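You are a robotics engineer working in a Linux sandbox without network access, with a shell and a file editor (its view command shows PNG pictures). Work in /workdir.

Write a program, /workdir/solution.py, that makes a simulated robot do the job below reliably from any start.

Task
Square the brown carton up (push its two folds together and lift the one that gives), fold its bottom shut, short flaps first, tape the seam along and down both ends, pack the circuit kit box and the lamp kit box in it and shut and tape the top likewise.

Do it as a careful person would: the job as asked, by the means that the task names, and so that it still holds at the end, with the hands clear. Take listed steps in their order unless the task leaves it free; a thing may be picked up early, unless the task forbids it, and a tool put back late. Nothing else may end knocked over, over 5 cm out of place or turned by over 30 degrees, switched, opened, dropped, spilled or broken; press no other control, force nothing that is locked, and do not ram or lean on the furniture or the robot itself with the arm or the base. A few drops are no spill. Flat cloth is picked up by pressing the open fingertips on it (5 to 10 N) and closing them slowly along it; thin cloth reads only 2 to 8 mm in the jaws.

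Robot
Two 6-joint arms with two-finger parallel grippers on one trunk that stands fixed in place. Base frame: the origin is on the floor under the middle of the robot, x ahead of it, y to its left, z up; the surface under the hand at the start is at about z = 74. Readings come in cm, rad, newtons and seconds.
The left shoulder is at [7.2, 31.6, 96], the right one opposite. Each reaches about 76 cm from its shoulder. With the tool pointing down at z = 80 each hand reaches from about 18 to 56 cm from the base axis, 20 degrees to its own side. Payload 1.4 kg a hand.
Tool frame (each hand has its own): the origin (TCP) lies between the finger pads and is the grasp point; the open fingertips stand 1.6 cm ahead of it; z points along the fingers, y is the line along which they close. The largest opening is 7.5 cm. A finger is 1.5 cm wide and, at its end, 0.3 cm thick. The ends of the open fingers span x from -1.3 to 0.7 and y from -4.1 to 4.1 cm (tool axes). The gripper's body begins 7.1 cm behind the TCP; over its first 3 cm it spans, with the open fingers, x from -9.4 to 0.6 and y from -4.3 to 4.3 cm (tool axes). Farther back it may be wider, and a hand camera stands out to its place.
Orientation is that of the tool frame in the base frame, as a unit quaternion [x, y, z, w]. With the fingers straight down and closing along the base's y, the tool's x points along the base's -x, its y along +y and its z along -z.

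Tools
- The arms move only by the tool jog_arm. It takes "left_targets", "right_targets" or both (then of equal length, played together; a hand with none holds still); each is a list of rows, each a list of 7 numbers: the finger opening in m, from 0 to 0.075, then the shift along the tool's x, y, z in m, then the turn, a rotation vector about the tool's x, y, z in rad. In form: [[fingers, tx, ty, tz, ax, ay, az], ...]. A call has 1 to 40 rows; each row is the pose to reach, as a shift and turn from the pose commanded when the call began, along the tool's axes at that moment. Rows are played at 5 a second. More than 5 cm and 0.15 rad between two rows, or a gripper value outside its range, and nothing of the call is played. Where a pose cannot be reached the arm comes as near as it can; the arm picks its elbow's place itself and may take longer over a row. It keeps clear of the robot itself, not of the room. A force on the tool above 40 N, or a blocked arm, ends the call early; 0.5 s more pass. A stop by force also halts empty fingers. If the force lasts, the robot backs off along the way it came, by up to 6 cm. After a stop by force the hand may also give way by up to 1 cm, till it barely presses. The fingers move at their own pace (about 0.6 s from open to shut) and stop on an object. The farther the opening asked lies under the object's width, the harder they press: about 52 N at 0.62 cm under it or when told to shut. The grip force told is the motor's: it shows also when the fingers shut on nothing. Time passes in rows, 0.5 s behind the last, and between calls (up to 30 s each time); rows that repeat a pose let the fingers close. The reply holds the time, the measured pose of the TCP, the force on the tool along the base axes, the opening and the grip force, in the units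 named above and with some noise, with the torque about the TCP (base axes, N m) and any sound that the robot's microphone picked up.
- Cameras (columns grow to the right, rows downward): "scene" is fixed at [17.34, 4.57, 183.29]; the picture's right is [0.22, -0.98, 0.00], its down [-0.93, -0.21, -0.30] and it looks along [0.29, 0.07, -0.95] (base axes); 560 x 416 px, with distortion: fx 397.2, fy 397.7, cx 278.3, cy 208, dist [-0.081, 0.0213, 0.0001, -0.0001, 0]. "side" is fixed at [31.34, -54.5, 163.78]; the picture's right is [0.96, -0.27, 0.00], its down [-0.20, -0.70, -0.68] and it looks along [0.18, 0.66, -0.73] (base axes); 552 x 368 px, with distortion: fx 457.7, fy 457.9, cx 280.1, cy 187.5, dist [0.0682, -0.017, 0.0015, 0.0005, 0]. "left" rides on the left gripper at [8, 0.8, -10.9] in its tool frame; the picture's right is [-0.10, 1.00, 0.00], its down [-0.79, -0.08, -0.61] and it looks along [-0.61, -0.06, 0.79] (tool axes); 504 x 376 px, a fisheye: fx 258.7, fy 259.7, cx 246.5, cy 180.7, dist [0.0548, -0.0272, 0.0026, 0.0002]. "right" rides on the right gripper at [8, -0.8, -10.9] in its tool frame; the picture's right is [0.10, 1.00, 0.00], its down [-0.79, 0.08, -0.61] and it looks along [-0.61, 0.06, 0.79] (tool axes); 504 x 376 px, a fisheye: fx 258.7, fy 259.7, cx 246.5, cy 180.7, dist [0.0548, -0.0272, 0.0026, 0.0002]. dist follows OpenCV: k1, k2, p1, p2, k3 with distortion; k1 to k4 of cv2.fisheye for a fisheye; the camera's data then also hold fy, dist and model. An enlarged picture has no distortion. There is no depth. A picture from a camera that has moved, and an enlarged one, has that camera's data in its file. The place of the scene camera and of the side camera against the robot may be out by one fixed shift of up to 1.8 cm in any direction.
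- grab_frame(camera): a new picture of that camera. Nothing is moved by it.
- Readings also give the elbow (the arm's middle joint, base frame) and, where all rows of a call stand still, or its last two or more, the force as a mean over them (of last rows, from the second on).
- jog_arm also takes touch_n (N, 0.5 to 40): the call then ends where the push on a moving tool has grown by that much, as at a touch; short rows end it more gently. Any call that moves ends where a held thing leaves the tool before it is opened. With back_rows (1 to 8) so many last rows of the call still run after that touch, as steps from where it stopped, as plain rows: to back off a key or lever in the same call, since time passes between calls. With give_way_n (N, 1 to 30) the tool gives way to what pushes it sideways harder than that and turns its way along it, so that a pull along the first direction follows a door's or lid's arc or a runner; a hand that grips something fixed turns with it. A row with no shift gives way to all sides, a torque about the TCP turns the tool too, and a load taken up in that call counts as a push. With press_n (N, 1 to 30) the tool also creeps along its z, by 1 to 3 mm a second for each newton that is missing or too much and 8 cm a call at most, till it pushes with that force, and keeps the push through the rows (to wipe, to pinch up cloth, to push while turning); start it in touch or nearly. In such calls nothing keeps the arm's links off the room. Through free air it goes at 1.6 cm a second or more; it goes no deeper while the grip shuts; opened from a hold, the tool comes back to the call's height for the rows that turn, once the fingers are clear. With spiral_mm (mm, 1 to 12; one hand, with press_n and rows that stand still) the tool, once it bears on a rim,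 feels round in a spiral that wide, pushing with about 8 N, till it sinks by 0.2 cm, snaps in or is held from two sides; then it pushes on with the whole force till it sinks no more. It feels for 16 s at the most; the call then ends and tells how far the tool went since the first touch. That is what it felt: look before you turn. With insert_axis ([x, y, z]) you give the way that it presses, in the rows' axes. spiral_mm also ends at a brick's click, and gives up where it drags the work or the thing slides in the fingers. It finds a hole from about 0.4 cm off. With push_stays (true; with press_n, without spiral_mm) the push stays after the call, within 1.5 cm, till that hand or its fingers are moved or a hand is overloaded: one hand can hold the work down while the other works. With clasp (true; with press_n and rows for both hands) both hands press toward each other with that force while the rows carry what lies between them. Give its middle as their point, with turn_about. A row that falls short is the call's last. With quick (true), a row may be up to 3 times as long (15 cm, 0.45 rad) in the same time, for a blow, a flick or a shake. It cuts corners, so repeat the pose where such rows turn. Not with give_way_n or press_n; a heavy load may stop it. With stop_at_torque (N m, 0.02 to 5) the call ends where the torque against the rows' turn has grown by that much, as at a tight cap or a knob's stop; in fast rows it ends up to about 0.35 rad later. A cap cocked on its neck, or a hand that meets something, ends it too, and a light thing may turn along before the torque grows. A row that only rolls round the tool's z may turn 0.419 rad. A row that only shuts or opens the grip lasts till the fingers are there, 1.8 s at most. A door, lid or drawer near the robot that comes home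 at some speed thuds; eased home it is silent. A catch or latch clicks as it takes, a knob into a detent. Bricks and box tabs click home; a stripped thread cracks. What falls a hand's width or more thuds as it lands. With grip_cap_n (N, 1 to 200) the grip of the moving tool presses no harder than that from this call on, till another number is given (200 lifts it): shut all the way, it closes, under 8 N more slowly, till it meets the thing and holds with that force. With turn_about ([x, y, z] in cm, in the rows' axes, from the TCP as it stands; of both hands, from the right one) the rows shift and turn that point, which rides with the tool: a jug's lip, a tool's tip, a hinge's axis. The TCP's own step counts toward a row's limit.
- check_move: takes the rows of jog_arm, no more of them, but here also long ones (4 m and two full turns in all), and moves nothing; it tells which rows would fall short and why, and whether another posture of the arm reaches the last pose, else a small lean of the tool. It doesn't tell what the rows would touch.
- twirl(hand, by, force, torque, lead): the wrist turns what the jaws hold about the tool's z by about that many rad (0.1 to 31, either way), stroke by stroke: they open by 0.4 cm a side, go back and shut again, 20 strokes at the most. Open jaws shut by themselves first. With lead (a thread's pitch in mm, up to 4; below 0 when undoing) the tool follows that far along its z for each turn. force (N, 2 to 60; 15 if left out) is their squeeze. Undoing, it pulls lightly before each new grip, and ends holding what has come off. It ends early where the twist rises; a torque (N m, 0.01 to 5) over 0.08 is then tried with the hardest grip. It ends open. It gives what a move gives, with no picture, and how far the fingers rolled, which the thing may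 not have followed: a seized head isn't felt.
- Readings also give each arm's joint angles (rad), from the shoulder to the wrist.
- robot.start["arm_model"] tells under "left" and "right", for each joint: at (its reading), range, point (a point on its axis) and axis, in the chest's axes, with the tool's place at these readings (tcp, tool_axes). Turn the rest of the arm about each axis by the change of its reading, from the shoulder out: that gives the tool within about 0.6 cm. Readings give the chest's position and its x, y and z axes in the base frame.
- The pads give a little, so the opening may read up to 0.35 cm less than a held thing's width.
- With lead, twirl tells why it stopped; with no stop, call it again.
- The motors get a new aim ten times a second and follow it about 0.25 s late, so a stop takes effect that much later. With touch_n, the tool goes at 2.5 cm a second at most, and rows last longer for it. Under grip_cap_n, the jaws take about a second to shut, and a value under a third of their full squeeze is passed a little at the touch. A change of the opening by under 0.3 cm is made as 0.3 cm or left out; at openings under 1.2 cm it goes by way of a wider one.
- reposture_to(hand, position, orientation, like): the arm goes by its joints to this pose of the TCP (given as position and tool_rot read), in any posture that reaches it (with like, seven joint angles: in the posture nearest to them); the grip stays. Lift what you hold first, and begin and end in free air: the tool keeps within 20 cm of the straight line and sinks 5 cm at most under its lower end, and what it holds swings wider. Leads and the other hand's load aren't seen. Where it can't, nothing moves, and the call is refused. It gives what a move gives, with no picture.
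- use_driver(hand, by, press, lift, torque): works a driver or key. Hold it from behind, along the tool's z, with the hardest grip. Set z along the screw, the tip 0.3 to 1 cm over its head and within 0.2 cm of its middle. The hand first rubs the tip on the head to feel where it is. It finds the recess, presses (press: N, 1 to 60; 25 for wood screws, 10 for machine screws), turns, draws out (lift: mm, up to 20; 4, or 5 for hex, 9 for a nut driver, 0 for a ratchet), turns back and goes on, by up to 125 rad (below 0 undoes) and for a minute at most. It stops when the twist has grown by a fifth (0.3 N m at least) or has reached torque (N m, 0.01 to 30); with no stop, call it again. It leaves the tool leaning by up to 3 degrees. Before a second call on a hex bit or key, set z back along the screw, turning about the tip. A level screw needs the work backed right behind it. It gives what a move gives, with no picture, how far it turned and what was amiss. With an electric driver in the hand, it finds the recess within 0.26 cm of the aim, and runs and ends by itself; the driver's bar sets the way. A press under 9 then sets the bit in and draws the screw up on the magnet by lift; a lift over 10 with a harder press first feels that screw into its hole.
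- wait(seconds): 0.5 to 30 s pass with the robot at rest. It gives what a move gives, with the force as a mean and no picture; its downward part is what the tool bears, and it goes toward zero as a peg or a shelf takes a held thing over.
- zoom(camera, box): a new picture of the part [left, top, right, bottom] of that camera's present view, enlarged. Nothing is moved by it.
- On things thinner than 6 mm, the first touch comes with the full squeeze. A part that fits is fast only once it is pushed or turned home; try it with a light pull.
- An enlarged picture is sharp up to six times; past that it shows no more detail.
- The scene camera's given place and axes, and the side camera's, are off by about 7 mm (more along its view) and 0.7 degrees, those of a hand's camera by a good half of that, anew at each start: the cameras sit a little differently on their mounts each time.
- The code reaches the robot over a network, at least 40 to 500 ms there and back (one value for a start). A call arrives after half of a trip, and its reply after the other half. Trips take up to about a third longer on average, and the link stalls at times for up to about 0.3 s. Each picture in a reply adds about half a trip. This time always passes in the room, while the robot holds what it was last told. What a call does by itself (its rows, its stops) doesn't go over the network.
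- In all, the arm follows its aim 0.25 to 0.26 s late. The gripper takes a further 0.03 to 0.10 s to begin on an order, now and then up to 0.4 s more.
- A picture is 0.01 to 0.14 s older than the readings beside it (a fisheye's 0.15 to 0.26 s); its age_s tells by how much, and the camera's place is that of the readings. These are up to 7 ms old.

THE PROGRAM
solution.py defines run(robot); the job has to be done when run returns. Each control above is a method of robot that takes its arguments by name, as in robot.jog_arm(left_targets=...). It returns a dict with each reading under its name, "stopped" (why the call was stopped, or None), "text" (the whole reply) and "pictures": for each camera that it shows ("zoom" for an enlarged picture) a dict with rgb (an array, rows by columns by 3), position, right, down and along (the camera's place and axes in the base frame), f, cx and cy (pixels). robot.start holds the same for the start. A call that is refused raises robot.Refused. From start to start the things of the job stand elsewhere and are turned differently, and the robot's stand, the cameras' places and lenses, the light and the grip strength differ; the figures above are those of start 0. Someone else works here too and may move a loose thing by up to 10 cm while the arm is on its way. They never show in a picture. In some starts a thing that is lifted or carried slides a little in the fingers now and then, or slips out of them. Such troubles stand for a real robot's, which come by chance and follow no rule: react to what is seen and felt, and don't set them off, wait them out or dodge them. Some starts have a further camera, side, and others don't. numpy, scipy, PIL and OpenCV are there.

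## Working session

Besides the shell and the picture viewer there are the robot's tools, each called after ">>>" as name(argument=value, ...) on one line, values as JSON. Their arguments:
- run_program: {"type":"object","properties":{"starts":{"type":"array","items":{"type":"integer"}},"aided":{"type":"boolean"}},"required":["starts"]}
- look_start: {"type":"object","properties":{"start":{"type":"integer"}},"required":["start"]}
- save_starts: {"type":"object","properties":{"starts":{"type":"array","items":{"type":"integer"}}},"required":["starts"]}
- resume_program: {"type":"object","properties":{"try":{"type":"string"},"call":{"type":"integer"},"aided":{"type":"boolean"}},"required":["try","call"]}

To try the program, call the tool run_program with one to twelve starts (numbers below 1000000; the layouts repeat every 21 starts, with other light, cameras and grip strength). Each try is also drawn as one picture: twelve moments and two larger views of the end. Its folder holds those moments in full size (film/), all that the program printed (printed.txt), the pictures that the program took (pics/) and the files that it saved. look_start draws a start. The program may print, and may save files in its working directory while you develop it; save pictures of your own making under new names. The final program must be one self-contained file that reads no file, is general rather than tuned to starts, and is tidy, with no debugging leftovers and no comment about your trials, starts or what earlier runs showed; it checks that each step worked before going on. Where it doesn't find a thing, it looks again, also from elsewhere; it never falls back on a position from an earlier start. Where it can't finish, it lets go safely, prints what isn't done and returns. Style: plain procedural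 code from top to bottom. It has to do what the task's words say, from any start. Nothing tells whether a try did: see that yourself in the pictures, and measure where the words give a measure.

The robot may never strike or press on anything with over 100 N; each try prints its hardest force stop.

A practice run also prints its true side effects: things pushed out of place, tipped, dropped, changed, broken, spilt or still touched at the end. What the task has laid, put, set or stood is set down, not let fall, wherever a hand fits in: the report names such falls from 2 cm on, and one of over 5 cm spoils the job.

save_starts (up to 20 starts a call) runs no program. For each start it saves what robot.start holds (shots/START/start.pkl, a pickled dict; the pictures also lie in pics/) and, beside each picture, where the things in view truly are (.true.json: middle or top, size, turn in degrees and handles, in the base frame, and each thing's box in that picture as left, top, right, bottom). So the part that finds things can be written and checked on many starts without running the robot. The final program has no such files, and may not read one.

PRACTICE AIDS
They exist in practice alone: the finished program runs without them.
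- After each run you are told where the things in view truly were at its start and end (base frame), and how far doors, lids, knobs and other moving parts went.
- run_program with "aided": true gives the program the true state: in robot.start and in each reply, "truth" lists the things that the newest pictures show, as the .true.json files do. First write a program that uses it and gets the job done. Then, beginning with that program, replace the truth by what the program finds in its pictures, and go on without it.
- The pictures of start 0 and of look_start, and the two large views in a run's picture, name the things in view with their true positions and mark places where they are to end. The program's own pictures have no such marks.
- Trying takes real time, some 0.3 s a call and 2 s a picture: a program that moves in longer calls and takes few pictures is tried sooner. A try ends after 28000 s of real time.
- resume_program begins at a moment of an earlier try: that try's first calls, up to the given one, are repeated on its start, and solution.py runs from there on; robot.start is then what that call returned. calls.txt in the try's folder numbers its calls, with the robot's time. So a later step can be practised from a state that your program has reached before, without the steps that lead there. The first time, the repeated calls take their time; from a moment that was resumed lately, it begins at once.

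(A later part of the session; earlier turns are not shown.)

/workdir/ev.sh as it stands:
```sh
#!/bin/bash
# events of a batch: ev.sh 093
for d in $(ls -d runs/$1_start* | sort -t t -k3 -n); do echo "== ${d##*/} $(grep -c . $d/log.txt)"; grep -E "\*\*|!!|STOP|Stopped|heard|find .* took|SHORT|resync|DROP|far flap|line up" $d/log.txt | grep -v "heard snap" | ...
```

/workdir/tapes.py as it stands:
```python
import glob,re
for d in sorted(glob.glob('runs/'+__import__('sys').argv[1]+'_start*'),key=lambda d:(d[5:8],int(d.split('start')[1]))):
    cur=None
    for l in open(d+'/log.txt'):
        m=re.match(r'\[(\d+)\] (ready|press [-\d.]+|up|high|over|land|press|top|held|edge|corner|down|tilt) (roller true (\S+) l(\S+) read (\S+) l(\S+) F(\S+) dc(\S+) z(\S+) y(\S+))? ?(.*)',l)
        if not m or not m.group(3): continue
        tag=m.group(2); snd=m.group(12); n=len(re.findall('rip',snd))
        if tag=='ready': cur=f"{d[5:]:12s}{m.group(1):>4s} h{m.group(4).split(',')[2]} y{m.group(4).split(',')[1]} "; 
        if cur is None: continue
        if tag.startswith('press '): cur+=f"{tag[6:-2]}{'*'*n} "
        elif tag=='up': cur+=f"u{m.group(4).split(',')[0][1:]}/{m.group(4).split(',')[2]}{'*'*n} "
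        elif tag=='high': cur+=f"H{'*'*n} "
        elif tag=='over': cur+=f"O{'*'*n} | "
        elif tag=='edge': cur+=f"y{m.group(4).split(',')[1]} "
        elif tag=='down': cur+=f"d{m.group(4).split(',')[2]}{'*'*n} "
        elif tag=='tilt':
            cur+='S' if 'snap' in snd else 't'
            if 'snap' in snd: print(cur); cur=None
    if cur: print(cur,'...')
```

>>> run_program(starts=[1,3,4,5,8,10,12,13,15,17,19,20], aided=true)

```text
start 1: the program ran to its end; ended at 1070 s after 503 calls; force stops 0; side effects: none; picture: runs/093_start1/film.png
truly, at the start (base frame, cm): brown carton middle [49.7, -10.2, 74.2], turned -59.0 degrees; circuit kit box middle [51.2, 13.3, 77.2], turned 169.0 degrees; brown carton inside top [45.9, -12.5, 81.8], turned -59.0 degrees; lamp kit box middle [48.2, 24.9, 77.2], turned 20.0 degrees; brown carton back bottom flap middle [49.9, -27.6, 75.1], turned to 0.0 degrees (shut 90.0, open 0.0); brown carton right bottom flap middle [52.1, -30.4, 74.4], turned to -0.0 degrees (shut 90.0, open 0.0); red tape gun middle [58.6, -46.1, 76.9], turned 10.0 degrees; brown carton front bottom flap middle [42.1, -14.8, 74.2], turned to 0.0 degrees (shut 90.0, open 0.0); brown carton left bottom flap middle [40.7, -11.6, 74.8], turned to 0.0 degrees (shut 90.0, open 0.0); brown carton back wall middle [57.5, -23.0, 75.1], turned to 178.0 degrees (shut 90.0, open 0.0); brown carton right wall middle [59.3, -26.1, 74.4], turned to 2.0 degrees (shut 90.0, open 0.0)
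truly, at the end (base frame, cm): brown carton middle [41.6, -3.1, 79.2], turned 12.0 degrees; circuit kit box middle [43.4, -15.8, 78.0], turned 12.0 degrees; brown carton inside top [43.2, -10.6, 74.8], turned 12.0 degrees; lamp kit box middle [42.6, -8.6, 78.0], turned -164.0 degrees; brown carton left top flap middle [36.1, -12.0, 83.9], turned to 90.0 degrees (shut 90.0, open 0.0); brown carton left wall middle [32.4, -12.9, 79.2], turned to 88.6 degrees (shut 90.0, open 0.0); brown carton back wall middle [45.1, -18.1, 79.2], turned to 91.4 degrees (shut 90.0, open 0.0); brown carton back top flap middle [44.3, -14.4, 84.3], turned to 90.1 degrees (shut 90.0, open 0.0); red tape gun middle [60.5, -46.2, 76.9], turned 11.0 degrees
truly, parts that move: brown carton back bottom flap turns from 90 (shut) to 0 (open) degrees: 0 at the start, -1.7 to 90.3 on the way, 90 at the end; brown carton right bottom flap turns from 90 (shut) to 0 (open) degrees: -0 at the start, -0 to 122.2 on the way, 89.7 at the end; brown carton front bottom flap turns from 90 (shut) to 0 (open) degrees: 0 at the start, -1.5 to 90.3 on the way, 90 at the end; brown carton left bottom flap turns from 90 (shut) to 0 (open) degrees: 0 at the start, 0 to 126.8 on the way, 89.7 at the end; brown carton back wall turns from 90 (shut) to 0 (open) degrees: 178 at the start, 45 to 178 on the way, 91.4 at the end; brown carton right wall turns from 90 (shut) to 0 (open) degrees: 2 at the start, 2 to 135 on the way, 88.6 at the end; brown carton left wall turns from 90 (shut) to 0 (open) degrees: 2 at the start, 2 to 135 on the way, 88.6 at the end; brown carton left top flap turns from 90 (shut) to 0 (open) degrees: 0 at the start, 0 to 103.7 on the way, 90 at the end

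start 3: the program ran to its end; ended at 1018 s after 391 calls; force stops 0; side effects: none; picture: runs/093_start3/film.png
truly, at the start (base frame, cm): circuit kit box middle [49.5, 28.0, 77.2], turned 2.0 degrees; brown carton inside top [42.5, 9.5, 81.8], turned -90.0 degrees; lamp kit box middle [50.0, 35.8, 77.2], turned 173.0 degrees; red tape gun middle [50.4, -29.6, 76.9], turned 10.0 degrees; brown carton right bottom flap middle [38.5, -9.0, 74.4], turned to -0.0 degrees (shut 90.0, open 0.0); brown carton back bottom flap middle [38.1, -5.5, 75.1], turned to 0.0 degrees (shut 90.0, open 0.0); brown carton right wall middle [47.0, -9.0, 74.4], turned to 2.0 degrees (shut 90.0, open 0.0); brown carton back wall middle [47.0, -5.5, 75.1], turned to 178.0 degrees (shut 90.0, open 0.0); scrap tray middle [56.5, -63.0, 75.5], turned -90.0 degrees; brown carton right top flap middle [55.5, -9.0, 74.4], turned to -0.0 degrees (shut 90.0, open 0.0)
truly, at the end (base frame, cm): brown carton middle [40.0, -4.2, 79.2], turned 15.0 degrees; circuit kit box middle [42.2, -16.8, 78.0], turned -165.0 degrees; brown carton inside top [42.0, -11.6, 74.8], turned 15.0 degrees; lamp kit box middle [40.9, -9.9, 78.0], turned 18.0 degrees; brown carton left top flap middle [35.0, -13.4, 83.9], turned to 90.0 degrees (shut 90.0, open 0.0); brown carton left wall middle [31.4, -14.5, 79.2], turned to 88.6 degrees (shut 90.0, open 0.0); brown carton back wall middle [44.3, -19.0, 79.2], turned to 91.4 degrees (shut 90.0, open 0.0); brown carton back top flap middle [43.3, -15.3, 84.3], turned to 90.0 degrees (shut 90.0, open 0.0); red tape gun middle [51.3, -29.4, 76.9], turned 9.0 degrees; scrap tray middle [56.5, -63.0, 75.5], turned -90.0 degrees; brown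 carton left bottom flap middle [35.0, -13.4, 74.5], turned to 89.7 degrees (shut 90.0, open 0.0); brown carton back bottom flap middle [43.3, -15.3, 74.2], turned to 90.0 degrees (shut 90.0, open 0.0)
truly, parts that move: brown carton right bottom flap turns from 90 (shut) to 0 (open) degrees: -0 at the start, -0 to 124.2 on the way, 89.7 at the end; brown carton back bottom flap turns from 90 (shut) to 0 (open) degrees: 0 at the start, -1.7 to 90.3 on the way, 90 at the end; brown carton right wall turns from 90 (shut) to 0 (open) degrees: 2 at the start, 2 to 135 on the way, 88.6 at the end; brown carton back wall turns from 90 (shut) to 0 (open) degrees: 178 at the start, 45 to 178 on the way, 91.4 at the end; brown carton right top flap turns from 90 (shut) to 0 (open) degrees: -0 at the start, -1.4 to 107.9 on the way, 90 at the end; brown carton left bottom flap turns from 90 (shut) to 0 (open) degrees: 0 at the start, 0 to 124.3 on the way, 89.7 at the end; brown carton front bottom flap turns from 90 (shut) to 0 (open) degrees: 0 at the start, 0 to 90.3 on the way, 90 at the end; brown carton left wall turns from 90 (shut) to 0 (open) degrees: 2 at the start, 2 to 135 on the way, 88.6 at the end

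start 4: the program ran to its end; ended at 829 s after 390 calls; force stops 0; side effects: none; picture: runs/093_start4/film.png
truly, at the start (base frame, cm): circuit kit box middle [52.8, 20.5, 77.2], turned -151.0 degrees; brown carton inside top [46.8, 0.9, 81.8], turned -116.0 degrees; lamp kit box middle [56.5, 34.1, 77.2], turned 31.0 degrees; red tape gun middle [49.3, -39.7, 76.9], turned 13.0 degrees; brown carton right wall middle [42.6, -17.7, 74.4], turned to 2.0 degrees (shut 90.0, open 0.0); brown carton right bottom flap middle [35.0, -14.0, 74.4], turned to -0.0 degrees (shut 90.0, open 0.0); brown carton right top flap middle [50.2, -21.5, 74.4], turned to -0.0 degrees (shut 90.0, open 0.0); brown carton back wall middle [44.2, -14.6, 75.1], turned to 178.0 degrees (shut 90.0, open 0.0); brown carton back bottom flap middle [36.2, -10.6, 75.1], turned to 0.0 degrees (shut 90.0, open 0.0); brown carton back top flap middle [52.1, -18.5, 75.1], turned to 0.0 degrees (shut 90.0, open 0.0)
truly, at the end (base frame, cm): brown carton middle [39.8, -0.9, 79.2], turned 15.0 degrees; circuit kit box middle [40.8, -6.3, 78.0], turned 20.0 degrees; brown carton inside top [41.8, -8.3, 74.8], turned 15.0 degrees; lamp kit box middle [41.9, -13.6, 78.0], turned -165.0 degrees; red tape gun middle [50.0, -40.2, 76.9], turned 13.0 degrees; brown carton left top flap middle [34.9, -10.1, 83.9], turned to 90.0 degrees (shut 90.0, open 0.0); brown carton left wall middle [31.2, -11.2, 79.2], turned to 88.5 degrees (shut 90.0, open 0.0); brown carton back wall middle [44.2, -15.6, 79.2], turned to 91.5 degrees (shut 90.0, open 0.0); brown carton back top flap middle [43.2, -11.9, 84.3], turned to 90.1 degrees (shut 90.0, open 0.0)
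truly, parts that move: brown carton right wall turns from 90 (shut) to 0 (open) degrees: 2 at the start, 2 to 135 on the way, 88.5 at the end; brown carton right bottom flap turns from 90 (shut) to 0 (open) degrees: -0 at the start, -0 to 121.2 on the way, 89.7 at the end; brown carton right top flap turns from 90 (shut) to 0 (open) degrees: -0 at the start, -1.5 to 105.6 on the way, 90 at the end; brown carton back wall turns from 90 (shut) to 0 (open) degrees: 178 at the start, 45 to 178 on the way, 91.5 at the end; brown carton back bottom flap turns from 90 (shut) to 0 (open) degrees: 0 at the start, -1.8 to 90.3 on the way, 90 at the end; brown carton back top flap turns from 90 (shut) to 0 (open) degrees: 0 at the start, -0.4 to 90.3 on the way, 90.1 at the end; brown carton front bottom flap turns from 90 (shut) to 0 (open) degrees: 0 at the start, -1.6 to 90.3 on the way, 90 at the end; brown carton left bottom flap turns from 90 (shut) to 0 (open) degrees: 0 at the start, 0 to 121.6 on the way, 89.7 at the end

start 5: the program ran to its end; ended at 970 s after 394 calls; force stops 0; side effects: none; picture: runs/093_start5/film.png
truly, at the start (base frame, cm): circuit kit box middle [50.2, 19.4, 77.2], turned 28.0 degrees; brown carton inside top [44.3, 0.8, 81.8], turned -100.0 degrees; lamp kit box middle [59.8, 35.2, 77.2], turned 144.0 degrees; brown carton right bottom flap middle [37.0, -16.7, 74.4], turned to -0.0 degrees (shut 90.0, open 0.0); red tape gun middle [54.3, -36.6, 76.9], turned 35.0 degrees; brown carton right wall middle [45.3, -18.2, 74.4], turned to 2.0 degrees (shut 90.0, open 0.0); brown carton back bottom flap middle [37.2, -13.1, 75.1], turned to 0.0 degrees (shut 90.0, open 0.0); brown carton back wall middle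 [46.0, -14.7, 75.1], turned to 178.0 degrees (shut 90.0, open 0.0); brown carton right top flap middle [53.7, -19.7, 74.4], turned to -0.0 degrees (shut 90.0, open 0.0); brown carton back top flap middle [54.7, -16.3, 75.1], turned to 0.0 degrees (shut 90.0, open 0.0)
truly, at the end (base frame, cm): brown carton middle [40.3, -2.1, 79.2], turned 20.0 degrees; circuit kit box middle [43.1, -14.7, 78.0], turned -160.0 degrees; brown carton inside top [42.9, -9.3, 74.8], turned 20.0 degrees; lamp kit box middle [41.3, -7.6, 78.0], turned 23.0 degrees; brown carton left top flap middle [36.1, -11.8, 83.9], turned to 90.0 degrees (shut 90.0, open 0.0); red tape gun middle [54.9, -36.8, 76.9], turned 34.0 degrees; brown carton left wall middle [32.6, -13.1, 79.2], turned to 88.9 degrees (shut 90.0, open 0.0); brown carton back wall middle [45.8, -16.5, 79.2], turned to 91.1 degrees (shut 90.0, open 0.0); brown carton back top flap middle [44.5, -12.9, 84.3], turned to 90.1 degrees (shut 90.0, open 0.0); brown carton left bottom flap middle [36.1, -11.8, 74.5], turned to 89.7 degrees (shut 90.0, open 0.0)
truly, parts that move: brown carton right bottom flap turns from 90 (shut) to 0 (open) degrees: -0 at the start, -0 to 120.8 on the way, 89.7 at the end; brown carton right wall turns from 90 (shut) to 0 (open) degrees: 2 at the start, 2 to 135 on the way, 88.9 at the end; brown carton back bottom flap turns from 90 (shut) to 0 (open) degrees: 0 at the start, -1.8 to 90.3 on the way, 90 at the end; brown carton back wall turns from 90 (shut) to 0 (open) degrees: 178 at the start, 45 to 178 on the way, 91.1 at the end; brown carton right top flap turns from 90 (shut) to 0 (open) degrees: -0 at the start, -1.5 to 105.4 on the way, 90 at the end; brown carton back top flap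 turns from 90 (shut) to 0 (open) degrees: 0 at the start, -0.4 to 90.3 on the way, 90.1 at the end; brown carton front bottom flap turns from 90 (shut) to 0 (open) degrees: 0 at the start, -0.4 to 90.3 on the way, 90 at the end; brown carton left bottom flap turns from 90 (shut) to 0 (open) degrees: 0 at the start, 0 to 124.1 on the way, 89.7 at the end

start 8: the program ran to its end; ended at 223 s after 116 calls; force stops 1, the hardest at 41 N; side effects: none; picture: runs/093_start8/film.png
truly, at the start (base frame, cm): brown carton middle [47.9, 15.3, 74.2], turned -24.0 degrees; circuit kit box middle [43.7, 34.5, 77.2], turned -5.0 degrees; brown carton inside top [46.1, 11.2, 81.8], turned -24.0 degrees; lamp kit box middle [50.2, 45.1, 77.2], turned -23.0 degrees; brown carton left bottom flap middle [41.2, 9.0, 74.8], turned to 0.0 degrees (shut 90.0, open 0.0); brown carton front bottom flap middle [44.3, 7.2, 74.2], turned to 0.0 degrees (shut 90.0, open 0.0); brown carton left wall middle [44.7, 16.7, 74.8], turned to 2.0 degrees (shut 90.0, open 0.0); brown carton back bottom flap middle [57.9, 1.0, 75.1], turned to 0.0 degrees (shut 90.0, open 0.0); brown carton left top flap middle [48.2, 24.5, 74.8], turned to 0.0 degrees (shut 90.0, open 0.0); brown carton front top flap middle [51.6, 23.4, 74.2], turned to 0.0 degrees (shut 90.0, open 0.0); brown carton right bottom flap middle [61.3, -0.1, 74.4], turned to -0.0 degrees (shut 90.0, open 0.0); red tape gun middle [53.6, -20.3, 76.9], turned -6.0 degrees; brown carton back wall middle [61.6, 9.1, 75.1], turned to 178.0 degrees (shut 90.0, open 0.0)
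truly, at the end (base frame, cm): brown carton middle [15.4, 39.9, 1.1], turned -69.0 degrees; circuit kit box middle [53.5, 53.7, 77.2], turned -24.0 degrees; brown carton inside top [19.5, 41.5, -6.6], turned -69.0 degrees; lamp kit box middle [50.3, 45.1, 77.2], turned -23.0 degrees; scrap tray middle [56.5, -58.0, 75.5], turned -90.0 degrees
truly, parts that move: brown carton left bottom flap turns from 90 (shut) to 0 (open) degrees: 0 at the start, 0 to 0 on the way, 0 at the end; brown carton front bottom flap turns from 90 (shut) to 0 (open) degrees: 0 at the start, 0 to 0.2 on the way, 0.2 at the end; brown carton left wall turns from 90 (shut) to 0 (open) degrees: 2 at the start, 2 to 10.2 on the way, 2.3 at the end; brown carton back bottom flap turns from 90 (shut) to 0 (open) degrees: 0 at the start, 0 to 0.6 on the way, 0.4 at the end; brown carton left top flap turns from 90 (shut) to 0 (open) degrees: 0 at the start, -0.5 to 0.4 on the way, -0.5 at the end; brown carton front top flap turns from 90 (shut) to 0 (open) degrees: 0 at the start, 0 to 1.1 on the way, 1 at the end; brown carton right bottom flap turns from 90 (shut) to 0 (open) degrees: -0 at the start, -0.1 to -0 on the way, 0 at the end; brown carton back wall turns from 90 (shut) to 0 (open) degrees: 178 at the start, 169.9 to 178 on the way, 177.6 at the end
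Stopped: the carton is not to be seen. Not done: square the carton up, stand it bottom up, fold the bottom shut, tape the bottom, pack the kit boxes, fold the top shut, tape the top.

start 10: the program ran to its end; ended at 912 s after 394 calls; force stops 0; side effects: none; picture: runs/093_start10/film.png
truly, at the start (base frame, cm): brown carton middle [49.7, 2.6, 74.2], turned -82.0 degrees; circuit kit box middle [64.0, 23.0, 77.2], turned 174.0 degrees; brown carton inside top [45.3, 2.0, 81.8], turned -82.0 degrees; lamp kit box middle [50.5, 36.1, 77.2], turned 179.0 degrees; brown carton front bottom flap middle [40.9, 1.3, 74.2], turned to 0.0 degrees (shut 90.0, open 0.0); brown carton back bottom flap middle [43.0, -13.5, 75.1], turned to 0.0 degrees (shut 90.0, open 0.0); brown carton left bottom flap middle [40.8, 4.9, 74.8], turned to 0.0 degrees (shut 90.0, open 0.0); brown carton right bottom flap middle [43.9, -16.9, 74.4], turned to -0.0 degrees (shut 90.0, open 0.0); brown carton back wall middle [51.8, -12.2, 75.1], turned to 178.0 degrees (shut 90.0, open 0.0); brown carton left wall middle [49.2, 6.1, 74.8], turned to 2.0 degrees (shut 90.0, open 0.0); brown carton right wall middle [52.3, -15.7, 74.4], turned to 2.0 degrees (shut 90.0, open 0.0); brown carton left top flap middle [57.6, 7.3, 74.8], turned to 0.0 degrees (shut 90.0, open 0.0); brown carton front top flap middle [58.5, 3.9, 74.2], turned to 0.0 degrees (shut 90.0, open 0.0); brown carton back top flap middle [60.6, -11.0, 75.1], turned to 0.0 degrees (shut 90.0, open 0.0); brown carton right top flap middle [60.7, -14.5, 74.4], turned to -0.0 degrees (shut 90.0, open 0.0)
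truly, at the end (base frame, cm): brown carton middle [43.0, -6.8, 79.2], turned 7.0 degrees; circuit kit box middle [42.8, -12.3, 78.0], turned 10.0 degrees; brown carton inside top [43.9, -14.5, 74.8], turned 7.0 degrees; lamp kit box middle [43.6, -19.7, 78.0], turned 7.0 degrees; brown carton left top flap middle [36.7, -15.2, 83.9], turned to 90.0 degrees (shut 90.0, open 0.0); brown carton back wall middle [45.1, -22.1, 79.2], turned to 91.3 degrees (shut 90.0, open 0.0); brown carton back top flap middle [44.7, -18.3, 84.3], turned to 90.0 degrees (shut 90.0, open 0.0); brown carton left wall middle [33.0, -15.7, 79.2], turned to 88.7 degrees (shut 90.0, open 0.0); brown carton left bottom flap middle [36.7, -15.2, 74.5], turned to 89.7 degrees (shut 90.0, open 0.0); brown carton back bottom flap middle [44.7, -18.3, 74.2], turned to 90.0 degrees (shut 90.0, open 0.0); brown carton front top flap middle [43.5, -10.6, 84.3], turned to 90.3 degrees (shut 90.0, open 0.0)
truly, parts that move: brown carton front bottom flap turns from 90 (shut) to 0 (open) degrees: 0 at the start, 0 to 90.3 on the way, 90 at the end; brown carton back bottom flap turns from 90 (shut) to 0 (open) degrees: 0 at the start, -1.7 to 90.3 on the way, 90 at the end; brown carton left bottom flap turns from 90 (shut) to 0 (open) degrees: 0 at the start, 0 to 124.4 on the way, 89.7 at the end; brown carton right bottom flap turns from 90 (shut) to 0 (open) degrees: -0 at the start, -0 to 121.4 on the way, 89.7 at the end; brown carton back wall turns from 90 (shut) to 0 (open) degrees: 178 at the start, 45 to 178 on the way, 91.3 at the end; brown carton left wall turns from 90 (shut) to 0 (open) degrees: 2 at the start, 2 to 135.1 on the way, 88.7 at the end; brown carton right wall turns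 from 90 (shut) to 0 (open) degrees: 2 at the start, 2 to 135.1 on the way, 88.7 at the end; brown carton left top flap turns from 90 (shut) to 0 (open) degrees: 0 at the start, 0 to 103.2 on the way, 90 at the end

start 12: the program ran to its end; ended at 899 s after 409 calls; force stops 0; side effects: none; picture: runs/093_start12/film.png
truly, at the start (base frame, cm): circuit kit box middle [46.3, 26.7, 77.2], turned 0.0 degrees; brown carton inside top [46.0, 10.9, 81.8], turned -106.0 degrees; lamp kit box middle [38.3, 41.5, 77.2], turned -58.0 degrees; red tape gun middle [45.9, -27.6, 76.9], turned 20.0 degrees; brown carton left bottom flap middle [43.1, 15.5, 74.8], turned to 0.0 degrees (shut 90.0, open 0.0); brown carton front bottom flap middle [41.7, 12.2, 74.2], turned to 0.0 degrees (shut 90.0, open 0.0); brown carton left wall middle [51.3, 13.1, 74.8], turned to 2.0 degrees (shut 90.0, open 0.0); brown carton right bottom flap middle [36.9, -5.6, 74.4], turned to -0.0 degrees (shut 90.0, open 0.0); brown carton right wall middle [45.0, -8.1, 74.4], turned to 2.0 degrees (shut 90.0, open 0.0); scrap tray middle [51.5, -63.0, 75.5], turned -90.0 degrees; brown carton back bottom flap middle [37.5, -2.2, 75.1], turned to 0.0 degrees (shut 90.0, open 0.0); brown carton back wall middle [46.0, -4.7, 75.1], turned to 178.0 degrees (shut 90.0, open 0.0); brown carton back top flap middle [54.5, -7.2, 75.1], turned to 0.0 degrees (shut 90.0, open 0.0); brown carton left top flap middle [59.4, 10.6, 74.8], turned to 0.0 degrees (shut 90.0, open 0.0)
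truly, at the end (base frame, cm): brown carton middle [42.2, -4.3, 79.2], turned 9.0 degrees; circuit kit box middle [42.0, -9.8, 78.0], turned -168.0 degrees; lamp kit box middle [43.4, -17.0, 78.0], turned -171.0 degrees; red tape gun middle [46.9, -27.6, 76.9], turned 20.0 degrees; scrap tray middle [51.5, -63.0, 75.5], turned -90.0 degrees; brown carton left top flap middle [36.2, -13.0, 83.9], turned to 90.0 degrees (shut 90.0, open 0.0); brown carton back wall middle [44.9, -19.4, 79.2], turned to 91.0 degrees (shut 90.0, open 0.0); brown carton left wall middle [32.5, -13.7, 79.2], turned to 89.0 degrees (shut 90.0, open 0.0); brown carton back top flap middle [44.2, -15.6, 84.3], turned to 90.0 degrees (shut 90.0, open 0.0); brown carton left bottom flap middle [36.2, -13.0, 74.5], turned to 89.7 degrees (shut 90.0, open 0.0); buzzer middle [51.5, -82.0, 89.2], turned -90.0 degrees
truly, parts that move: brown carton left bottom flap turns from 90 (shut) to 0 (open) degrees: 0 at the start, 0 to 124.2 on the way, 89.7 at the end; brown carton front bottom flap turns from 90 (shut) to 0 (open) degrees: 0 at the start, 0 to 90.3 on the way, 90 at the end; brown carton left wall turns from 90 (shut) to 0 (open) degrees: 2 at the start, 2 to 135 on the way, 89 at the end; brown carton right bottom flap turns from 90 (shut) to 0 (open) degrees: -0 at the start, -0.1 to 123.6 on the way, 89.7 at the end; brown carton right wall turns from 90 (shut) to 0 (open) degrees: 2 at the start, 2 to 135 on the way, 89 at the end; brown carton back bottom flap turns from 90 (shut) to 0 (open) degrees: 0 at the start, -1.7 to 90.3 on the way, 90 at the end; brown carton back wall turns from 90 (shut) to 0 (open) degrees: 178 at the start, 45 to 178 on the way, 91 at the end; brown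 carton back top flap turns from 90 (shut) to 0 (open) degrees: 0 at the start, -0.4 to 90.3 on the way, 90 at the end

start 13: the program ran to its end; ended at 903 s after 377 calls; force stops 0; side effects: none; picture: runs/093_start13/film.png
truly, at the start (base frame, cm): circuit kit box middle [49.5, 23.0, 77.2], turned 2.0 degrees; brown carton inside top [42.5, 4.5, 81.8], turned -90.0 degrees; lamp kit box middle [50.4, 36.1, 77.2], turned 103.0 degrees; red tape gun middle [50.4, -34.6, 76.9], turned 10.0 degrees; brown carton left bottom flap middle [38.5, 8.0, 74.8], turned to 0.0 degrees (shut 90.0, open 0.0); brown carton right bottom flap middle [38.5, -14.0, 74.4], turned to -0.0 degrees (shut 90.0, open 0.0); brown carton front bottom flap middle [38.1, 4.5, 74.2], turned to 0.0 degrees (shut 90.0, open 0.0); brown carton left wall middle [47.0, 8.0, 74.8], turned to 2.0 degrees (shut 90.0, open 0.0); brown carton back bottom flap middle [38.1, -10.5, 75.1], turned to 0.0 degrees (shut 90.0, open 0.0); brown carton right wall middle [47.0, -14.0, 74.4], turned to 2.0 degrees (shut 90.0, open 0.0); brown carton back wall middle [47.0, -10.5, 75.1], turned to 178.0 degrees (shut 90.0, open 0.0); brown carton left top flap middle [55.5, 8.0, 74.8], turned to 0.0 degrees (shut 90.0, open 0.0); brown carton front top flap middle [55.9, 4.5, 74.2], turned to 0.0 degrees (shut 90.0, open 0.0); brown carton back top flap middle [55.9, -10.5, 75.1], turned to 0.0 degrees (shut 90.0, open 0.0)
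truly, at the end (base frame, cm): brown carton middle [41.6, -3.5, 79.2], turned 12.0 degrees; circuit kit box middle [43.2, -16.2, 78.0], turned -168.0 degrees; brown carton inside top [43.2, -11.0, 74.8], turned 12.0 degrees; lamp kit box middle [42.4, -9.2, 78.0], turned 16.0 degrees; red tape gun middle [51.1, -34.7, 76.9], turned 10.0 degrees; brown carton left top flap middle [36.1, -12.6, 83.9], turned to 90.0 degrees (shut 90.0, open 0.0); brown carton left wall middle [32.4, -13.4, 79.2], turned to 89.5 degrees (shut 90.0, open 0.0); brown carton back wall middle [45.0, -18.5, 79.2], turned to 90.5 degrees (shut 90.0, open 0.0); brown carton back top flap middle [44.2, -14.8, 84.3], turned to 89.9 degrees (shut 90.0, open 0.0); brown carton left bottom flap middle [36.1, -12.6, 74.5], turned to 89.7 degrees (shut 90.0, open 0.0); scrap tray middle [56.5, -68.0, 75.5], turned -90.0 degrees; brown carton back bottom flap middle [44.2, -14.8, 74.2], turned to 90.0 degrees (shut 90.0, open 0.0)
truly, parts that move: brown carton left bottom flap turns from 90 (shut) to 0 (open) degrees: 0 at the start, 0 to 122.5 on the way, 89.7 at the end; brown carton right bottom flap turns from 90 (shut) to 0 (open) degrees: -0 at the start, -0 to 119.9 on the way, 89.7 at the end; brown carton front bottom flap turns from 90 (shut) to 0 (open) degrees: 0 at the start, 0 to 90.3 on the way, 90 at the end; brown carton left wall turns from 90 (shut) to 0 (open) degrees: 2 at the start, 2 to 135.1 on the way, 89.5 at the end; brown carton back bottom flap turns from 90 (shut) to 0 (open) degrees: 0 at the start, -1.7 to 90.3 on the way, 90 at the end; brown carton right wall turns from 90 (shut) to 0 (open) degrees: 2 at the start, 2 to 91.2 on the way, 89.5 at the end; brown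 carton back wall turns from 90 (shut) to 0 (open) degrees: 178 at the start, 45 to 178 on the way, 90.5 at the end; brown carton left top flap turns from 90 (shut) to 0 (open) degrees: 0 at the start, 0 to 103.5 on the way, 90 at the end

start 15: the program ran to its end; ended at 850 s after 398 calls; force stops 0; side effects: none; picture: runs/093_start15/film.png
truly, at the start (base frame, cm): brown carton middle [48.8, 8.6, 74.2], turned -94.0 degrees; circuit kit box middle [54.5, 28.0, 77.2], turned 2.0 degrees; brown carton inside top [44.3, 8.9, 81.8], turned -94.0 degrees; lamp kit box middle [48.9, 42.4, 77.2], turned 40.0 degrees; brown carton back bottom flap middle [38.9, -5.8, 75.1], turned to 0.0 degrees (shut 90.0, open 0.0); brown carton right bottom flap middle [39.1, -9.3, 74.4], turned to -0.0 degrees (shut 90.0, open 0.0); brown carton front bottom flap middle [39.9, 9.2, 74.2], turned to 0.0 degrees (shut 90.0, open 0.0); brown carton left bottom flap middle [40.5, 12.7, 74.8], turned to 0.0 degrees (shut 90.0, open 0.0); brown carton back wall middle [47.8, -6.3, 75.1], turned to 178.0 degrees (shut 90.0, open 0.0); brown carton left wall middle [49.0, 12.1, 74.8], turned to 2.0 degrees (shut 90.0, open 0.0); brown carton back top flap middle [56.7, -6.9, 75.1], turned to 0.0 degrees (shut 90.0, open 0.0); brown carton front top flap middle [57.6, 8.1, 74.2], turned to 0.0 degrees (shut 90.0, open 0.0); brown carton left top flap middle [57.5, 11.6, 74.8], turned to 0.0 degrees (shut 90.0, open 0.0)
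truly, at the end (base frame, cm): brown carton middle [43.6, -8.1, 79.2], turned 8.0 degrees; circuit kit box middle [44.0, -21.0, 78.0], turned -172.0 degrees; brown carton inside top [44.6, -15.7, 74.8], turned 8.0 degrees; lamp kit box middle [43.4, -13.8, 78.0], turned -167.0 degrees; brown carton left top flap middle [37.4, -16.7, 83.9], turned to 90.0 degrees (shut 90.0, open 0.0); brown carton left wall middle [33.6, -17.3, 79.2], turned to 89.7 degrees (shut 90.0, open 0.0); brown carton back wall middle [45.7, -23.3, 79.2], turned to 90.3 degrees (shut 90.0, open 0.0); brown carton back top flap middle [45.2, -19.6, 84.3], turned to 90.1 degrees (shut 90.0, open 0.0); brown carton left bottom flap middle [37.4, -16.7, 74.5], turned to 89.7 degrees (shut 90.0, open 0.0); brown carton back bottom flap middle [45.2, -19.6, 74.2], turned to 90.0 degrees (shut 90.0, open 0.0); brown carton front top flap middle [44.1, -11.9, 84.3], turned to 90.3 degrees (shut 90.0, open 0.0); red tape gun middle [56.5, -29.4, 76.9], turned 9.0 degrees; brown carton right top flap middle [52.0, -14.7, 83.9], turned to 90.0 degrees (shut 90.0, open 0.0)
truly, parts that move: brown carton back bottom flap turns from 90 (shut) to 0 (open) degrees: 0 at the start, -2.2 to 90.3 on the way, 90 at the end; brown carton right bottom flap turns from 90 (shut) to 0 (open) degrees: -0 at the start, -0 to 122.7 on the way, 89.7 at the end; brown carton front bottom flap turns from 90 (shut) to 0 (open) degrees: 0 at the start, -0.4 to 90.3 on the way, 90 at the end; brown carton left bottom flap turns from 90 (shut) to 0 (open) degrees: 0 at the start, 0 to 125.3 on the way, 89.7 at the end; brown carton back wall turns from 90 (shut) to 0 (open) degrees: 178 at the start, 45 to 178 on the way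, 90.3 at the end; brown carton left wall turns from 90 (shut) to 0 (open) degrees: 2 at the start, 2 to 135.1 on the way, 89.7 at the end; brown carton back top flap turns from 90 (shut) to 0 (open) degrees: 0 at the start, -0.1 to 90.3 on the way, 90.1 at the end; brown carton front top flap turns from 90 (shut) to 0 (open) degrees: 0 at the start, -3 to 90.3 on the way, 90.3 at the end

start 17: the program ran to its end; ended at 817 s after 404 calls; force stops 0; side effects: none; picture: runs/093_start17/film.png
truly, at the start (base frame, cm): circuit kit box middle [51.2, 17.5, 77.2], turned -10.0 degrees; brown carton inside top [47.2, -1.2, 81.8], turned -110.0 degrees; lamp kit box middle [61.5, 29.9, 77.2], turned 146.0 degrees; brown carton left bottom flap middle [44.6, 3.5, 74.8], turned to 0.0 degrees (shut 90.0, open 0.0); brown carton front bottom flap middle [43.0, 0.3, 74.2], turned to 0.0 degrees (shut 90.0, open 0.0); brown carton right bottom flap middle [37.0, -17.2, 74.4], turned to -0.0 degrees (shut 90.0, open 0.0); red tape gun middle [55.3, -38.6, 76.9], turned 15.0 degrees; brown carton right wall middle [45.0, -20.2, 74.4], turned to 2.0 degrees (shut 90.0, open 0.0); brown carton back bottom flap middle [37.9, -13.8, 75.1], turned to 0.0 degrees (shut 90.0, open 0.0); brown carton left wall middle [52.6, 0.5, 74.8], turned to 2.0 degrees (shut 90.0, open 0.0); brown carton back wall middle [46.2, -16.8, 75.1], turned to 178.0 degrees (shut 90.0, open 0.0); brown carton back top flap middle [54.5, -19.9, 75.1], turned to 0.0 degrees (shut 90.0, open 0.0); brown carton left top flap middle [60.6, -2.4, 74.8], turned to 0.0 degrees (shut 90.0, open 0.0)
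truly, at the end (base frame, cm): brown carton middle [38.1, 0.0, 79.2], turned 85.0 degrees; circuit kit box middle [50.8, -2.1, 78.0], turned -95.0 degrees; brown carton inside top [45.8, -0.7, 74.8], turned 85.0 degrees; lamp kit box middle [43.4, -1.5, 78.0], turned 85.0 degrees; red tape gun middle [57.0, -38.7, 76.9], turned 15.0 degrees; brown carton left top flap middle [44.8, -11.8, 87.7], turned to 0.0 degrees (shut 90.0, open 0.0); brown carton right top flap middle [46.8, 10.5, 87.7], turned to -1.1 degrees (shut 90.0, open 0.0)
truly, parts that move: brown carton left bottom flap turns from 90 (shut) to 0 (open) degrees: 0 at the start, 0 to 126.2 on the way, 89.8 at the end; brown carton front bottom flap turns from 90 (shut) to 0 (open) degrees: 0 at the start, 0 to 90.3 on the way, 90.1 at the end; brown carton right bottom flap turns from 90 (shut) to 0 (open) degrees: -0 at the start, -0 to 120 on the way, 89.8 at the end; brown carton right wall turns from 90 (shut) to 0 (open) degrees: 2 at the start, 2 to 135.1 on the way, 90.1 at the end; brown carton back bottom flap turns from 90 (shut) to 0 (open) degrees: 0 at the start, -1.7 to 90.3 on the way, 90 at the end; brown carton left wall turns from 90 (shut) to 0 (open) degrees: 2 at the start, 2 to 135.1 on the way, 90.1 at the end; brown carton back wall turns from 90 (shut) to 0 (open) degrees: 178 at the start, 45 to 178 on the way, 89.9 at the end; brown carton back top flap turns from 90 (shut) to 0 (open) degrees: 0 at the start, 0 to 9.3 on the way, 0.2 at the end
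Stopped: the carton is not to be seen. Not done: fold the top shut, tape the top.

start 19: the program ran to its end; ended at 914 s after 391 calls; force stops 0; side effects: none; picture: runs/093_start19/film.png
truly, at the start (base frame, cm): brown carton middle [49.9, -0.8, 74.2], turned -91.0 degrees; circuit kit box middle [52.8, 17.5, 77.2], turned -11.0 degrees; brown carton inside top [45.4, -0.8, 81.8], turned -91.0 degrees; lamp kit box middle [46.7, 32.1, 77.2], turned -36.0 degrees; brown carton right bottom flap middle [41.2, -19.2, 74.4], turned to -0.0 degrees (shut 90.0, open 0.0); brown carton back bottom flap middle [40.9, -15.7, 75.1], turned to 0.0 degrees (shut 90.0, open 0.0); red tape gun middle [57.6, -34.8, 76.9], turned 24.0 degrees; brown carton back wall middle [49.8, -15.8, 75.1], turned to 178.0 degrees (shut 90.0, open 0.0)
truly, at the end (base frame, cm): brown carton middle [39.7, -2.4, 79.2], turned 17.0 degrees; circuit kit box middle [40.6, -7.6, 78.0], turned -160.0 degrees; brown carton inside top [41.9, -9.7, 74.8], turned 17.0 degrees; lamp kit box middle [42.8, -14.7, 78.0], turned -163.0 degrees; brown carton left top flap middle [35.0, -11.7, 83.9], turned to 90.0 degrees (shut 90.0, open 0.0); brown carton left wall middle [31.4, -12.9, 79.2], turned to 88.6 degrees (shut 90.0, open 0.0); brown carton back wall middle [44.5, -17.0, 79.2], turned to 91.4 degrees (shut 90.0, open 0.0); brown carton back top flap middle [43.4, -13.4, 84.3], turned to 90.1 degrees (shut 90.0, open 0.0); red tape gun middle [58.2, -34.9, 76.9], turned 24.0 degrees; brown carton left bottom flap middle [35.0, -11.7, 74.5], turned to 89.7 degrees (shut 90.0, open 0.0)
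truly, parts that move: brown carton right bottom flap turns from 90 (shut) to 0 (open) degrees: -0 at the start, -0.1 to 120.2 on the way, 89.7 at the end; brown carton back bottom flap turns from 90 (shut) to 0 (open) degrees: 0 at the start, -1.8 to 90.3 on the way, 90 at the end; brown carton back wall turns from 90 (shut) to 0 (open) degrees: 178 at the start, 45 to 178 on the way, 91.4 at the end; brown carton front bottom flap turns from 90 (shut) to 0 (open) degrees: 0 at the start, 0 to 90.3 on the way, 90 at the end; brown carton left bottom flap turns from 90 (shut) to 0 (open) degrees: 0 at the start, 0 to 123.5 on the way, 89.7 at the end; brown carton back top flap turns from 90 (shut) to 0 (open) degrees: 0 at the start, -0.1 to 90.3 on the way, 90.1 at the end; brown carton left wall turns from 90 (shut) to 0 (open) degrees: 2 at the start, 2 to 135.1 on the way, 88.6 at the end; brown carton front top flap turns from 90 (shut) to 0 (open) degrees: 0 at the start, -3.3 to 90.3 on the way, 90.3 at the end

start 20: the program ran to its end; ended at 958 s after 419 calls; force stops 0; side effects: none; picture: runs/093_start20/film.png
truly, at the start (base frame, cm): circuit kit box middle [59.6, 29.6, 77.2], turned 12.0 degrees; brown carton inside top [47.1, 9.4, 81.8], turned -99.0 degrees; lamp kit box middle [44.2, 47.2, 77.2], turned -92.0 degrees; red tape gun middle [56.6, -28.1, 76.9], turned 25.0 degrees; brown carton right bottom flap middle [40.3, -8.3, 74.4], turned to -0.0 degrees (shut 90.0, open 0.0); brown carton right wall middle [48.7, -9.6, 74.4], turned to 2.0 degrees (shut 90.0, open 0.0); brown carton back bottom flap middle [40.5, -4.7, 75.1], turned to 0.0 degrees (shut 90.0, open 0.0); brown carton back wall middle [49.3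, -6.1, 75.1], turned to 178.0 degrees (shut 90.0, open 0.0)
truly, at the end (base frame, cm): brown carton middle [43.9, -6.0, 79.2], turned 8.0 degrees; circuit kit box middle [43.9, -11.6, 78.0], turned -168.0 degrees; lamp kit box middle [44.6, -18.8, 78.0], turned 8.0 degrees; brown carton left top flap middle [37.7, -14.6, 83.9], turned to 90.0 degrees (shut 90.0, open 0.0); brown carton left wall middle [33.9, -15.1, 79.2], turned to 89.4 degrees (shut 90.0, open 0.0); brown carton back wall middle [46.1, -21.2, 79.2], turned to 90.6 degrees (shut 90.0, open 0.0); brown carton back top flap middle [45.6, -17.4, 84.3], turned to 90.1 degrees (shut 90.0, open 0.0); brown carton left bottom flap middle [37.7, -14.6, 74.5], turned to 89.7 degrees (shut 90.0, open 0.0); brown carton back bottom flap middle [45.6, -17.4, 74.2], turned to 90.0 degrees (shut 90.0, open 0.0); brown carton front top flap middle [44.4, -9.8, 84.3], turned to 90.3 degrees (shut 90.0, open 0.0)
truly, parts that move: brown carton right bottom flap turns from 90 (shut) to 0 (open) degrees: -0 at the start, -0 to 120.5 on the way, 89.7 at the end; brown carton right wall turns from 90 (shut) to 0 (open) degrees: 2 at the start, 2 to 135.1 on the way, 89.4 at the end; brown carton back bottom flap turns from 90 (shut) to 0 (open) degrees: 0 at the start, -1.8 to 90.3 on the way, 90 at the end; brown carton back wall turns from 90 (shut) to 0 (open) degrees: 178 at the start, 45 to 178 on the way, 90.6 at the end; brown carton left bottom flap turns from 90 (shut) to 0 (open) degrees: 0 at the start, 0 to 124.3 on the way, 89.7 at the end; brown carton front bottom flap turns from 90 (shut) to 0 (open) degrees: 0 at the start, -0.4 to 90.3 on the way, 90 at the end; brown carton back top flap turns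 from 90 (shut) to 0 (open) degrees: 0 at the start, -0.1 to 90.3 on the way, 90.1 at the end; brown carton left wall turns from 90 (shut) to 0 (open) degrees: 2 at the start, 2 to 135.1 on the way, 89.4 at the end
```

```bash
cd /workdir; cp solution.py old/sol_093.py; ./ev.sh 093; python3 tapes.py 093
```

```text
== 093_start1 328
!! [209] right margin -1.8 clear 0.8 [-22. -45. 150.  90.  75.  20.]
!! [210] right margin -1.0 clear 0.3 [-22. -45. 151.  89.  75.  21.]
!! [220] right margin -1.1 clear 4.4 [-17. -43. 138.  89.  73.  40.]
line up 45.6,-13.7,-147.5 margin -26 12
== 093_start3 264
[281] ** lamp kit box moved 1.3,0.3,0.0 tilt 0
!! [368] right margin 9.5 clear 0.2 [-29. -45. 151.  78.  62.  23.]
!! [369] right margin 14.3 clear 0.1 [-30. -42. 160.  69.  63.  19.]
== 093_start4 271
!! [76] left margin 0.7 clear 2.7 [ 23.  72.  22.  83. -39. -15.]
!! [81] left margin 0.7 clear 7.0 [ 23.  72.  22.  83. -39. -15.]
!! [105] left margin 0.9 clear 16.4 [ 12.  56.  23.  83. -41.  72.]
!! [114] left margin 0.9 clear 9.4 [ 12.  56.  23.  83. -41.  72.]
!! [175] right margin -3.8 clear 5.0 [-25. -52. 143.  91.  73.  38.]
!! [177] right margin -2.7 clear 5.0 [-25. -53. 143.  90.  73.  41.]
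[270] ** circuit kit box moved 1.0,0.2,0.0 tilt 0
line up 41.1,-9.6,-166.4 margin 2 12
== 093_start5 267
[157] find tape gun took 6 calls 67.0,-33.4,36.1 -> 67.1,-33.4,35.6
[192] ** tape gun slid in hand -0.6,0.5,-1.2 tilt 92
[196] ** tape gun slid in hand -0.2,-1.4,0.7 tilt 88
[284] ** lamp kit box moved 1.1,0.3,0.0 tilt 0
[340] find tape gun took 6 calls 67.5,-33.7,34.9 -> 67.5,-33.7,34.9
!! [344] right margin 39.3 clear 0.2 [-27.  33. 115.  -8.  48. -44.]
!! [345] right margin 39.3 clear 0.2 [-27.  41. 115. -17.  48. -44.]
!! [359] left margin 35.2 clear -0.1 [-68.   7. 114.  33.  53. -63.]
== 093_start8 28
[88] STOP stopped in row 5 (left hand): the force on the tool passed its limit at 41 N (the readings are from after the stop); the
[91] ** brown carton moved -28.1,26.0,-76.6 tilt 180
[91] heard thud, thud
resync left 0.6,-0.3,-0.3
resync right -4.2,3.8,11.2
Stopped: the carton is not to be seen. Not done: square the carton up, stand it bottom up, fold the bottom shut, tape the bottom, 
== 093_start10 260
== 093_start12 270
[297] ** circuit kit box moved 1.2,0.3,0.0 tilt 0
== 093_start13 255
[267] ** lamp kit box moved 1.1,0.1,0.0 tilt 0
== 093_start15 269
!! [255] left margin 1.0 clear 7.0 [30. 61. 25. 82. -6. 20.]
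[288] ** lamp kit box moved 1.2,0.3,0.0 tilt 0
== 093_start17 257
[377] find carton took 3 calls 45.2,0.1,-96.4 -> 45.3,-0.1,-95.7
Stopped: the carton is not to be seen. Not done: fold the top shut, tape the top.
== 093_start19 254
== 093_start20 262
[312] ** circuit kit box moved 1.2,0.1,0.0 tilt 0
093_start1   182 h-4.2 y-0.1 4 7 9 11* u12.5/-2.9* u12.7/-1.5* u11.5/0.9* H O | y-0.3 -4 -7 -9 -11 -13* d-3.0* d-4.4* tS
093_start1   453 h-3.4 y-0.6 4 7* u12.5/-2.3 u12.4/-1.3* u7.8/1.0* H O | y-0.1 -4 -7* d-3.1* d-4.6* tS
093_start3   160 h-4.1 y0.6 4 7 9 11* u12.6/-2.5 u12.4/-1.5* u11.7/0.8* H O | y-0.9 -4 -7* d-3.5 d-4.7* tS
093_start3   343 h-3.8 y0.0 4 7* u12.5/-2.8 u12.6/-1.5* u11.9/0.3* H O | y-0.1 -4 -7* d-3.6* d-4.9* tS
093_start4   150 h-3.9 y0.0 4 7 9 11* u12.4/-2.5 u12.7/-1.3* u6.8/1.2* H O | y-0.2 -4 -7* d-3.2 d-4.5* tS
093_start4   341 h-3.5 y-0.8 4 7* u12.6/-2.2* u12.5/-1.2 u11.4/0.7* H O | y-0.2 -4 -7* d-3.9* d-5.2* tS
093_start5   166 h-3.4 y0.2 4 7* u12.5/-2.5 u12.6/-1.2* u9.3/1.2* H O | y-0.4 -4 -7* d-4.3** d-5.8 tS
093_start5   349 h-3.4 y-0.4 4* u12.5/-2.8 u12.6/-1.6* u11.8/0.3* H O | y-0.3 -4* d-3.2* d-5.3* S
093_start10  151 h-4.0 y0.6 4 7* u12.4/-2.7 u12.4/-1.4* u7.6/1.3* H O | y-0.1 -4 -7* d-3.3 d-5.1* tS
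093_start10  345 h-3.6 y-0.4 4* u12.6/-3.2* u12.4/-2.1* u12.7/-0.8 H* O | y-0.1 -4 -7* d-3.4 d-5.1* tS
093_start12  159 h-4.2 y0.2 4 7 9* u12.7/-2.4* u12.7/-1.0* u6.8/1.2* H O | y-0.0 -4 -7* d-3.4 d-5.2* tS
093_start12  358 h-3.7 y-0.2 4 7* u12.6/-2.7 u12.7/-1.3* u11.8/0.3* H O | y0.4 -4 -7* d-3.4 d-5.0* tS
093_start13  148 h-4.2 y0.1 4 7 9* u12.5/-3.0* u12.7/-1.8* u12.5/-0.7 H* O | y-0.9 -4 -7* d-3.5 d-4.8* tS
093_start13  328 h-3.9 y0.2 4 7* u12.6/-3.0* u12.7/-1.9* u11.9/0.1* H O | y-0.4 -4 -7* d-3.7 d-5.5* tS
093_start15  167 h-3.6 y0.5 4 7* u12.7/-2.4 u12.6/-1.2* u11.5/0.9* H O | y-1.1 -4 -7* d-3.8 d-5.5* tS
093_start15  348 h-3.4 y0.8 4 7* u12.7/-2.3 u12.5/-1.2* u8.2/1.0* H O | y0.0 -4 -7* d-3.5 d-5.0* tS
093_start17  154 h-3.9 y-1.2 4 7* u12.4/-2.7* u12.5/-1.6* u10.1/1.2* H O | y-1.8 -4 -7* d-3.5 d-5.0 tS
093_start17  225 h-3.7 y-0.6 4 7* u12.7/-2.8 u12.5/-1.5* u11.8/0.7* H O | y-0.7 -4* d-3.6 d-4.9* tS
093_start19  160 h-3.8 y-0.1 4* u12.6/-3.3* u12.6/-1.9* u12.5/-0.7 H* O | y-0.2 -4 -7* d-3.1 d-4.9* tS
093_start19  341 h-3.6 y-0.6 4 7* u12.7/-2.5 u12.7/-1.4* u11.7/0.4* H O | y0.1 -4 -7* d-3.3* d-4.7* tS
093_start20  175 h-3.7 y-0.1 4 7* u12.7/-2.3 u12.6/-1.0* u7.5/1.2* H O | y-0.3 -4 -7* d-3.5 d-5.4* tS
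093_start20  373 h-3.7 y0.1 4 7* u12.6/-3.0 u12.5/-1.6* u12.0/0.5* H O | y0.3 -4* d-3.6 d-5.4* S
```

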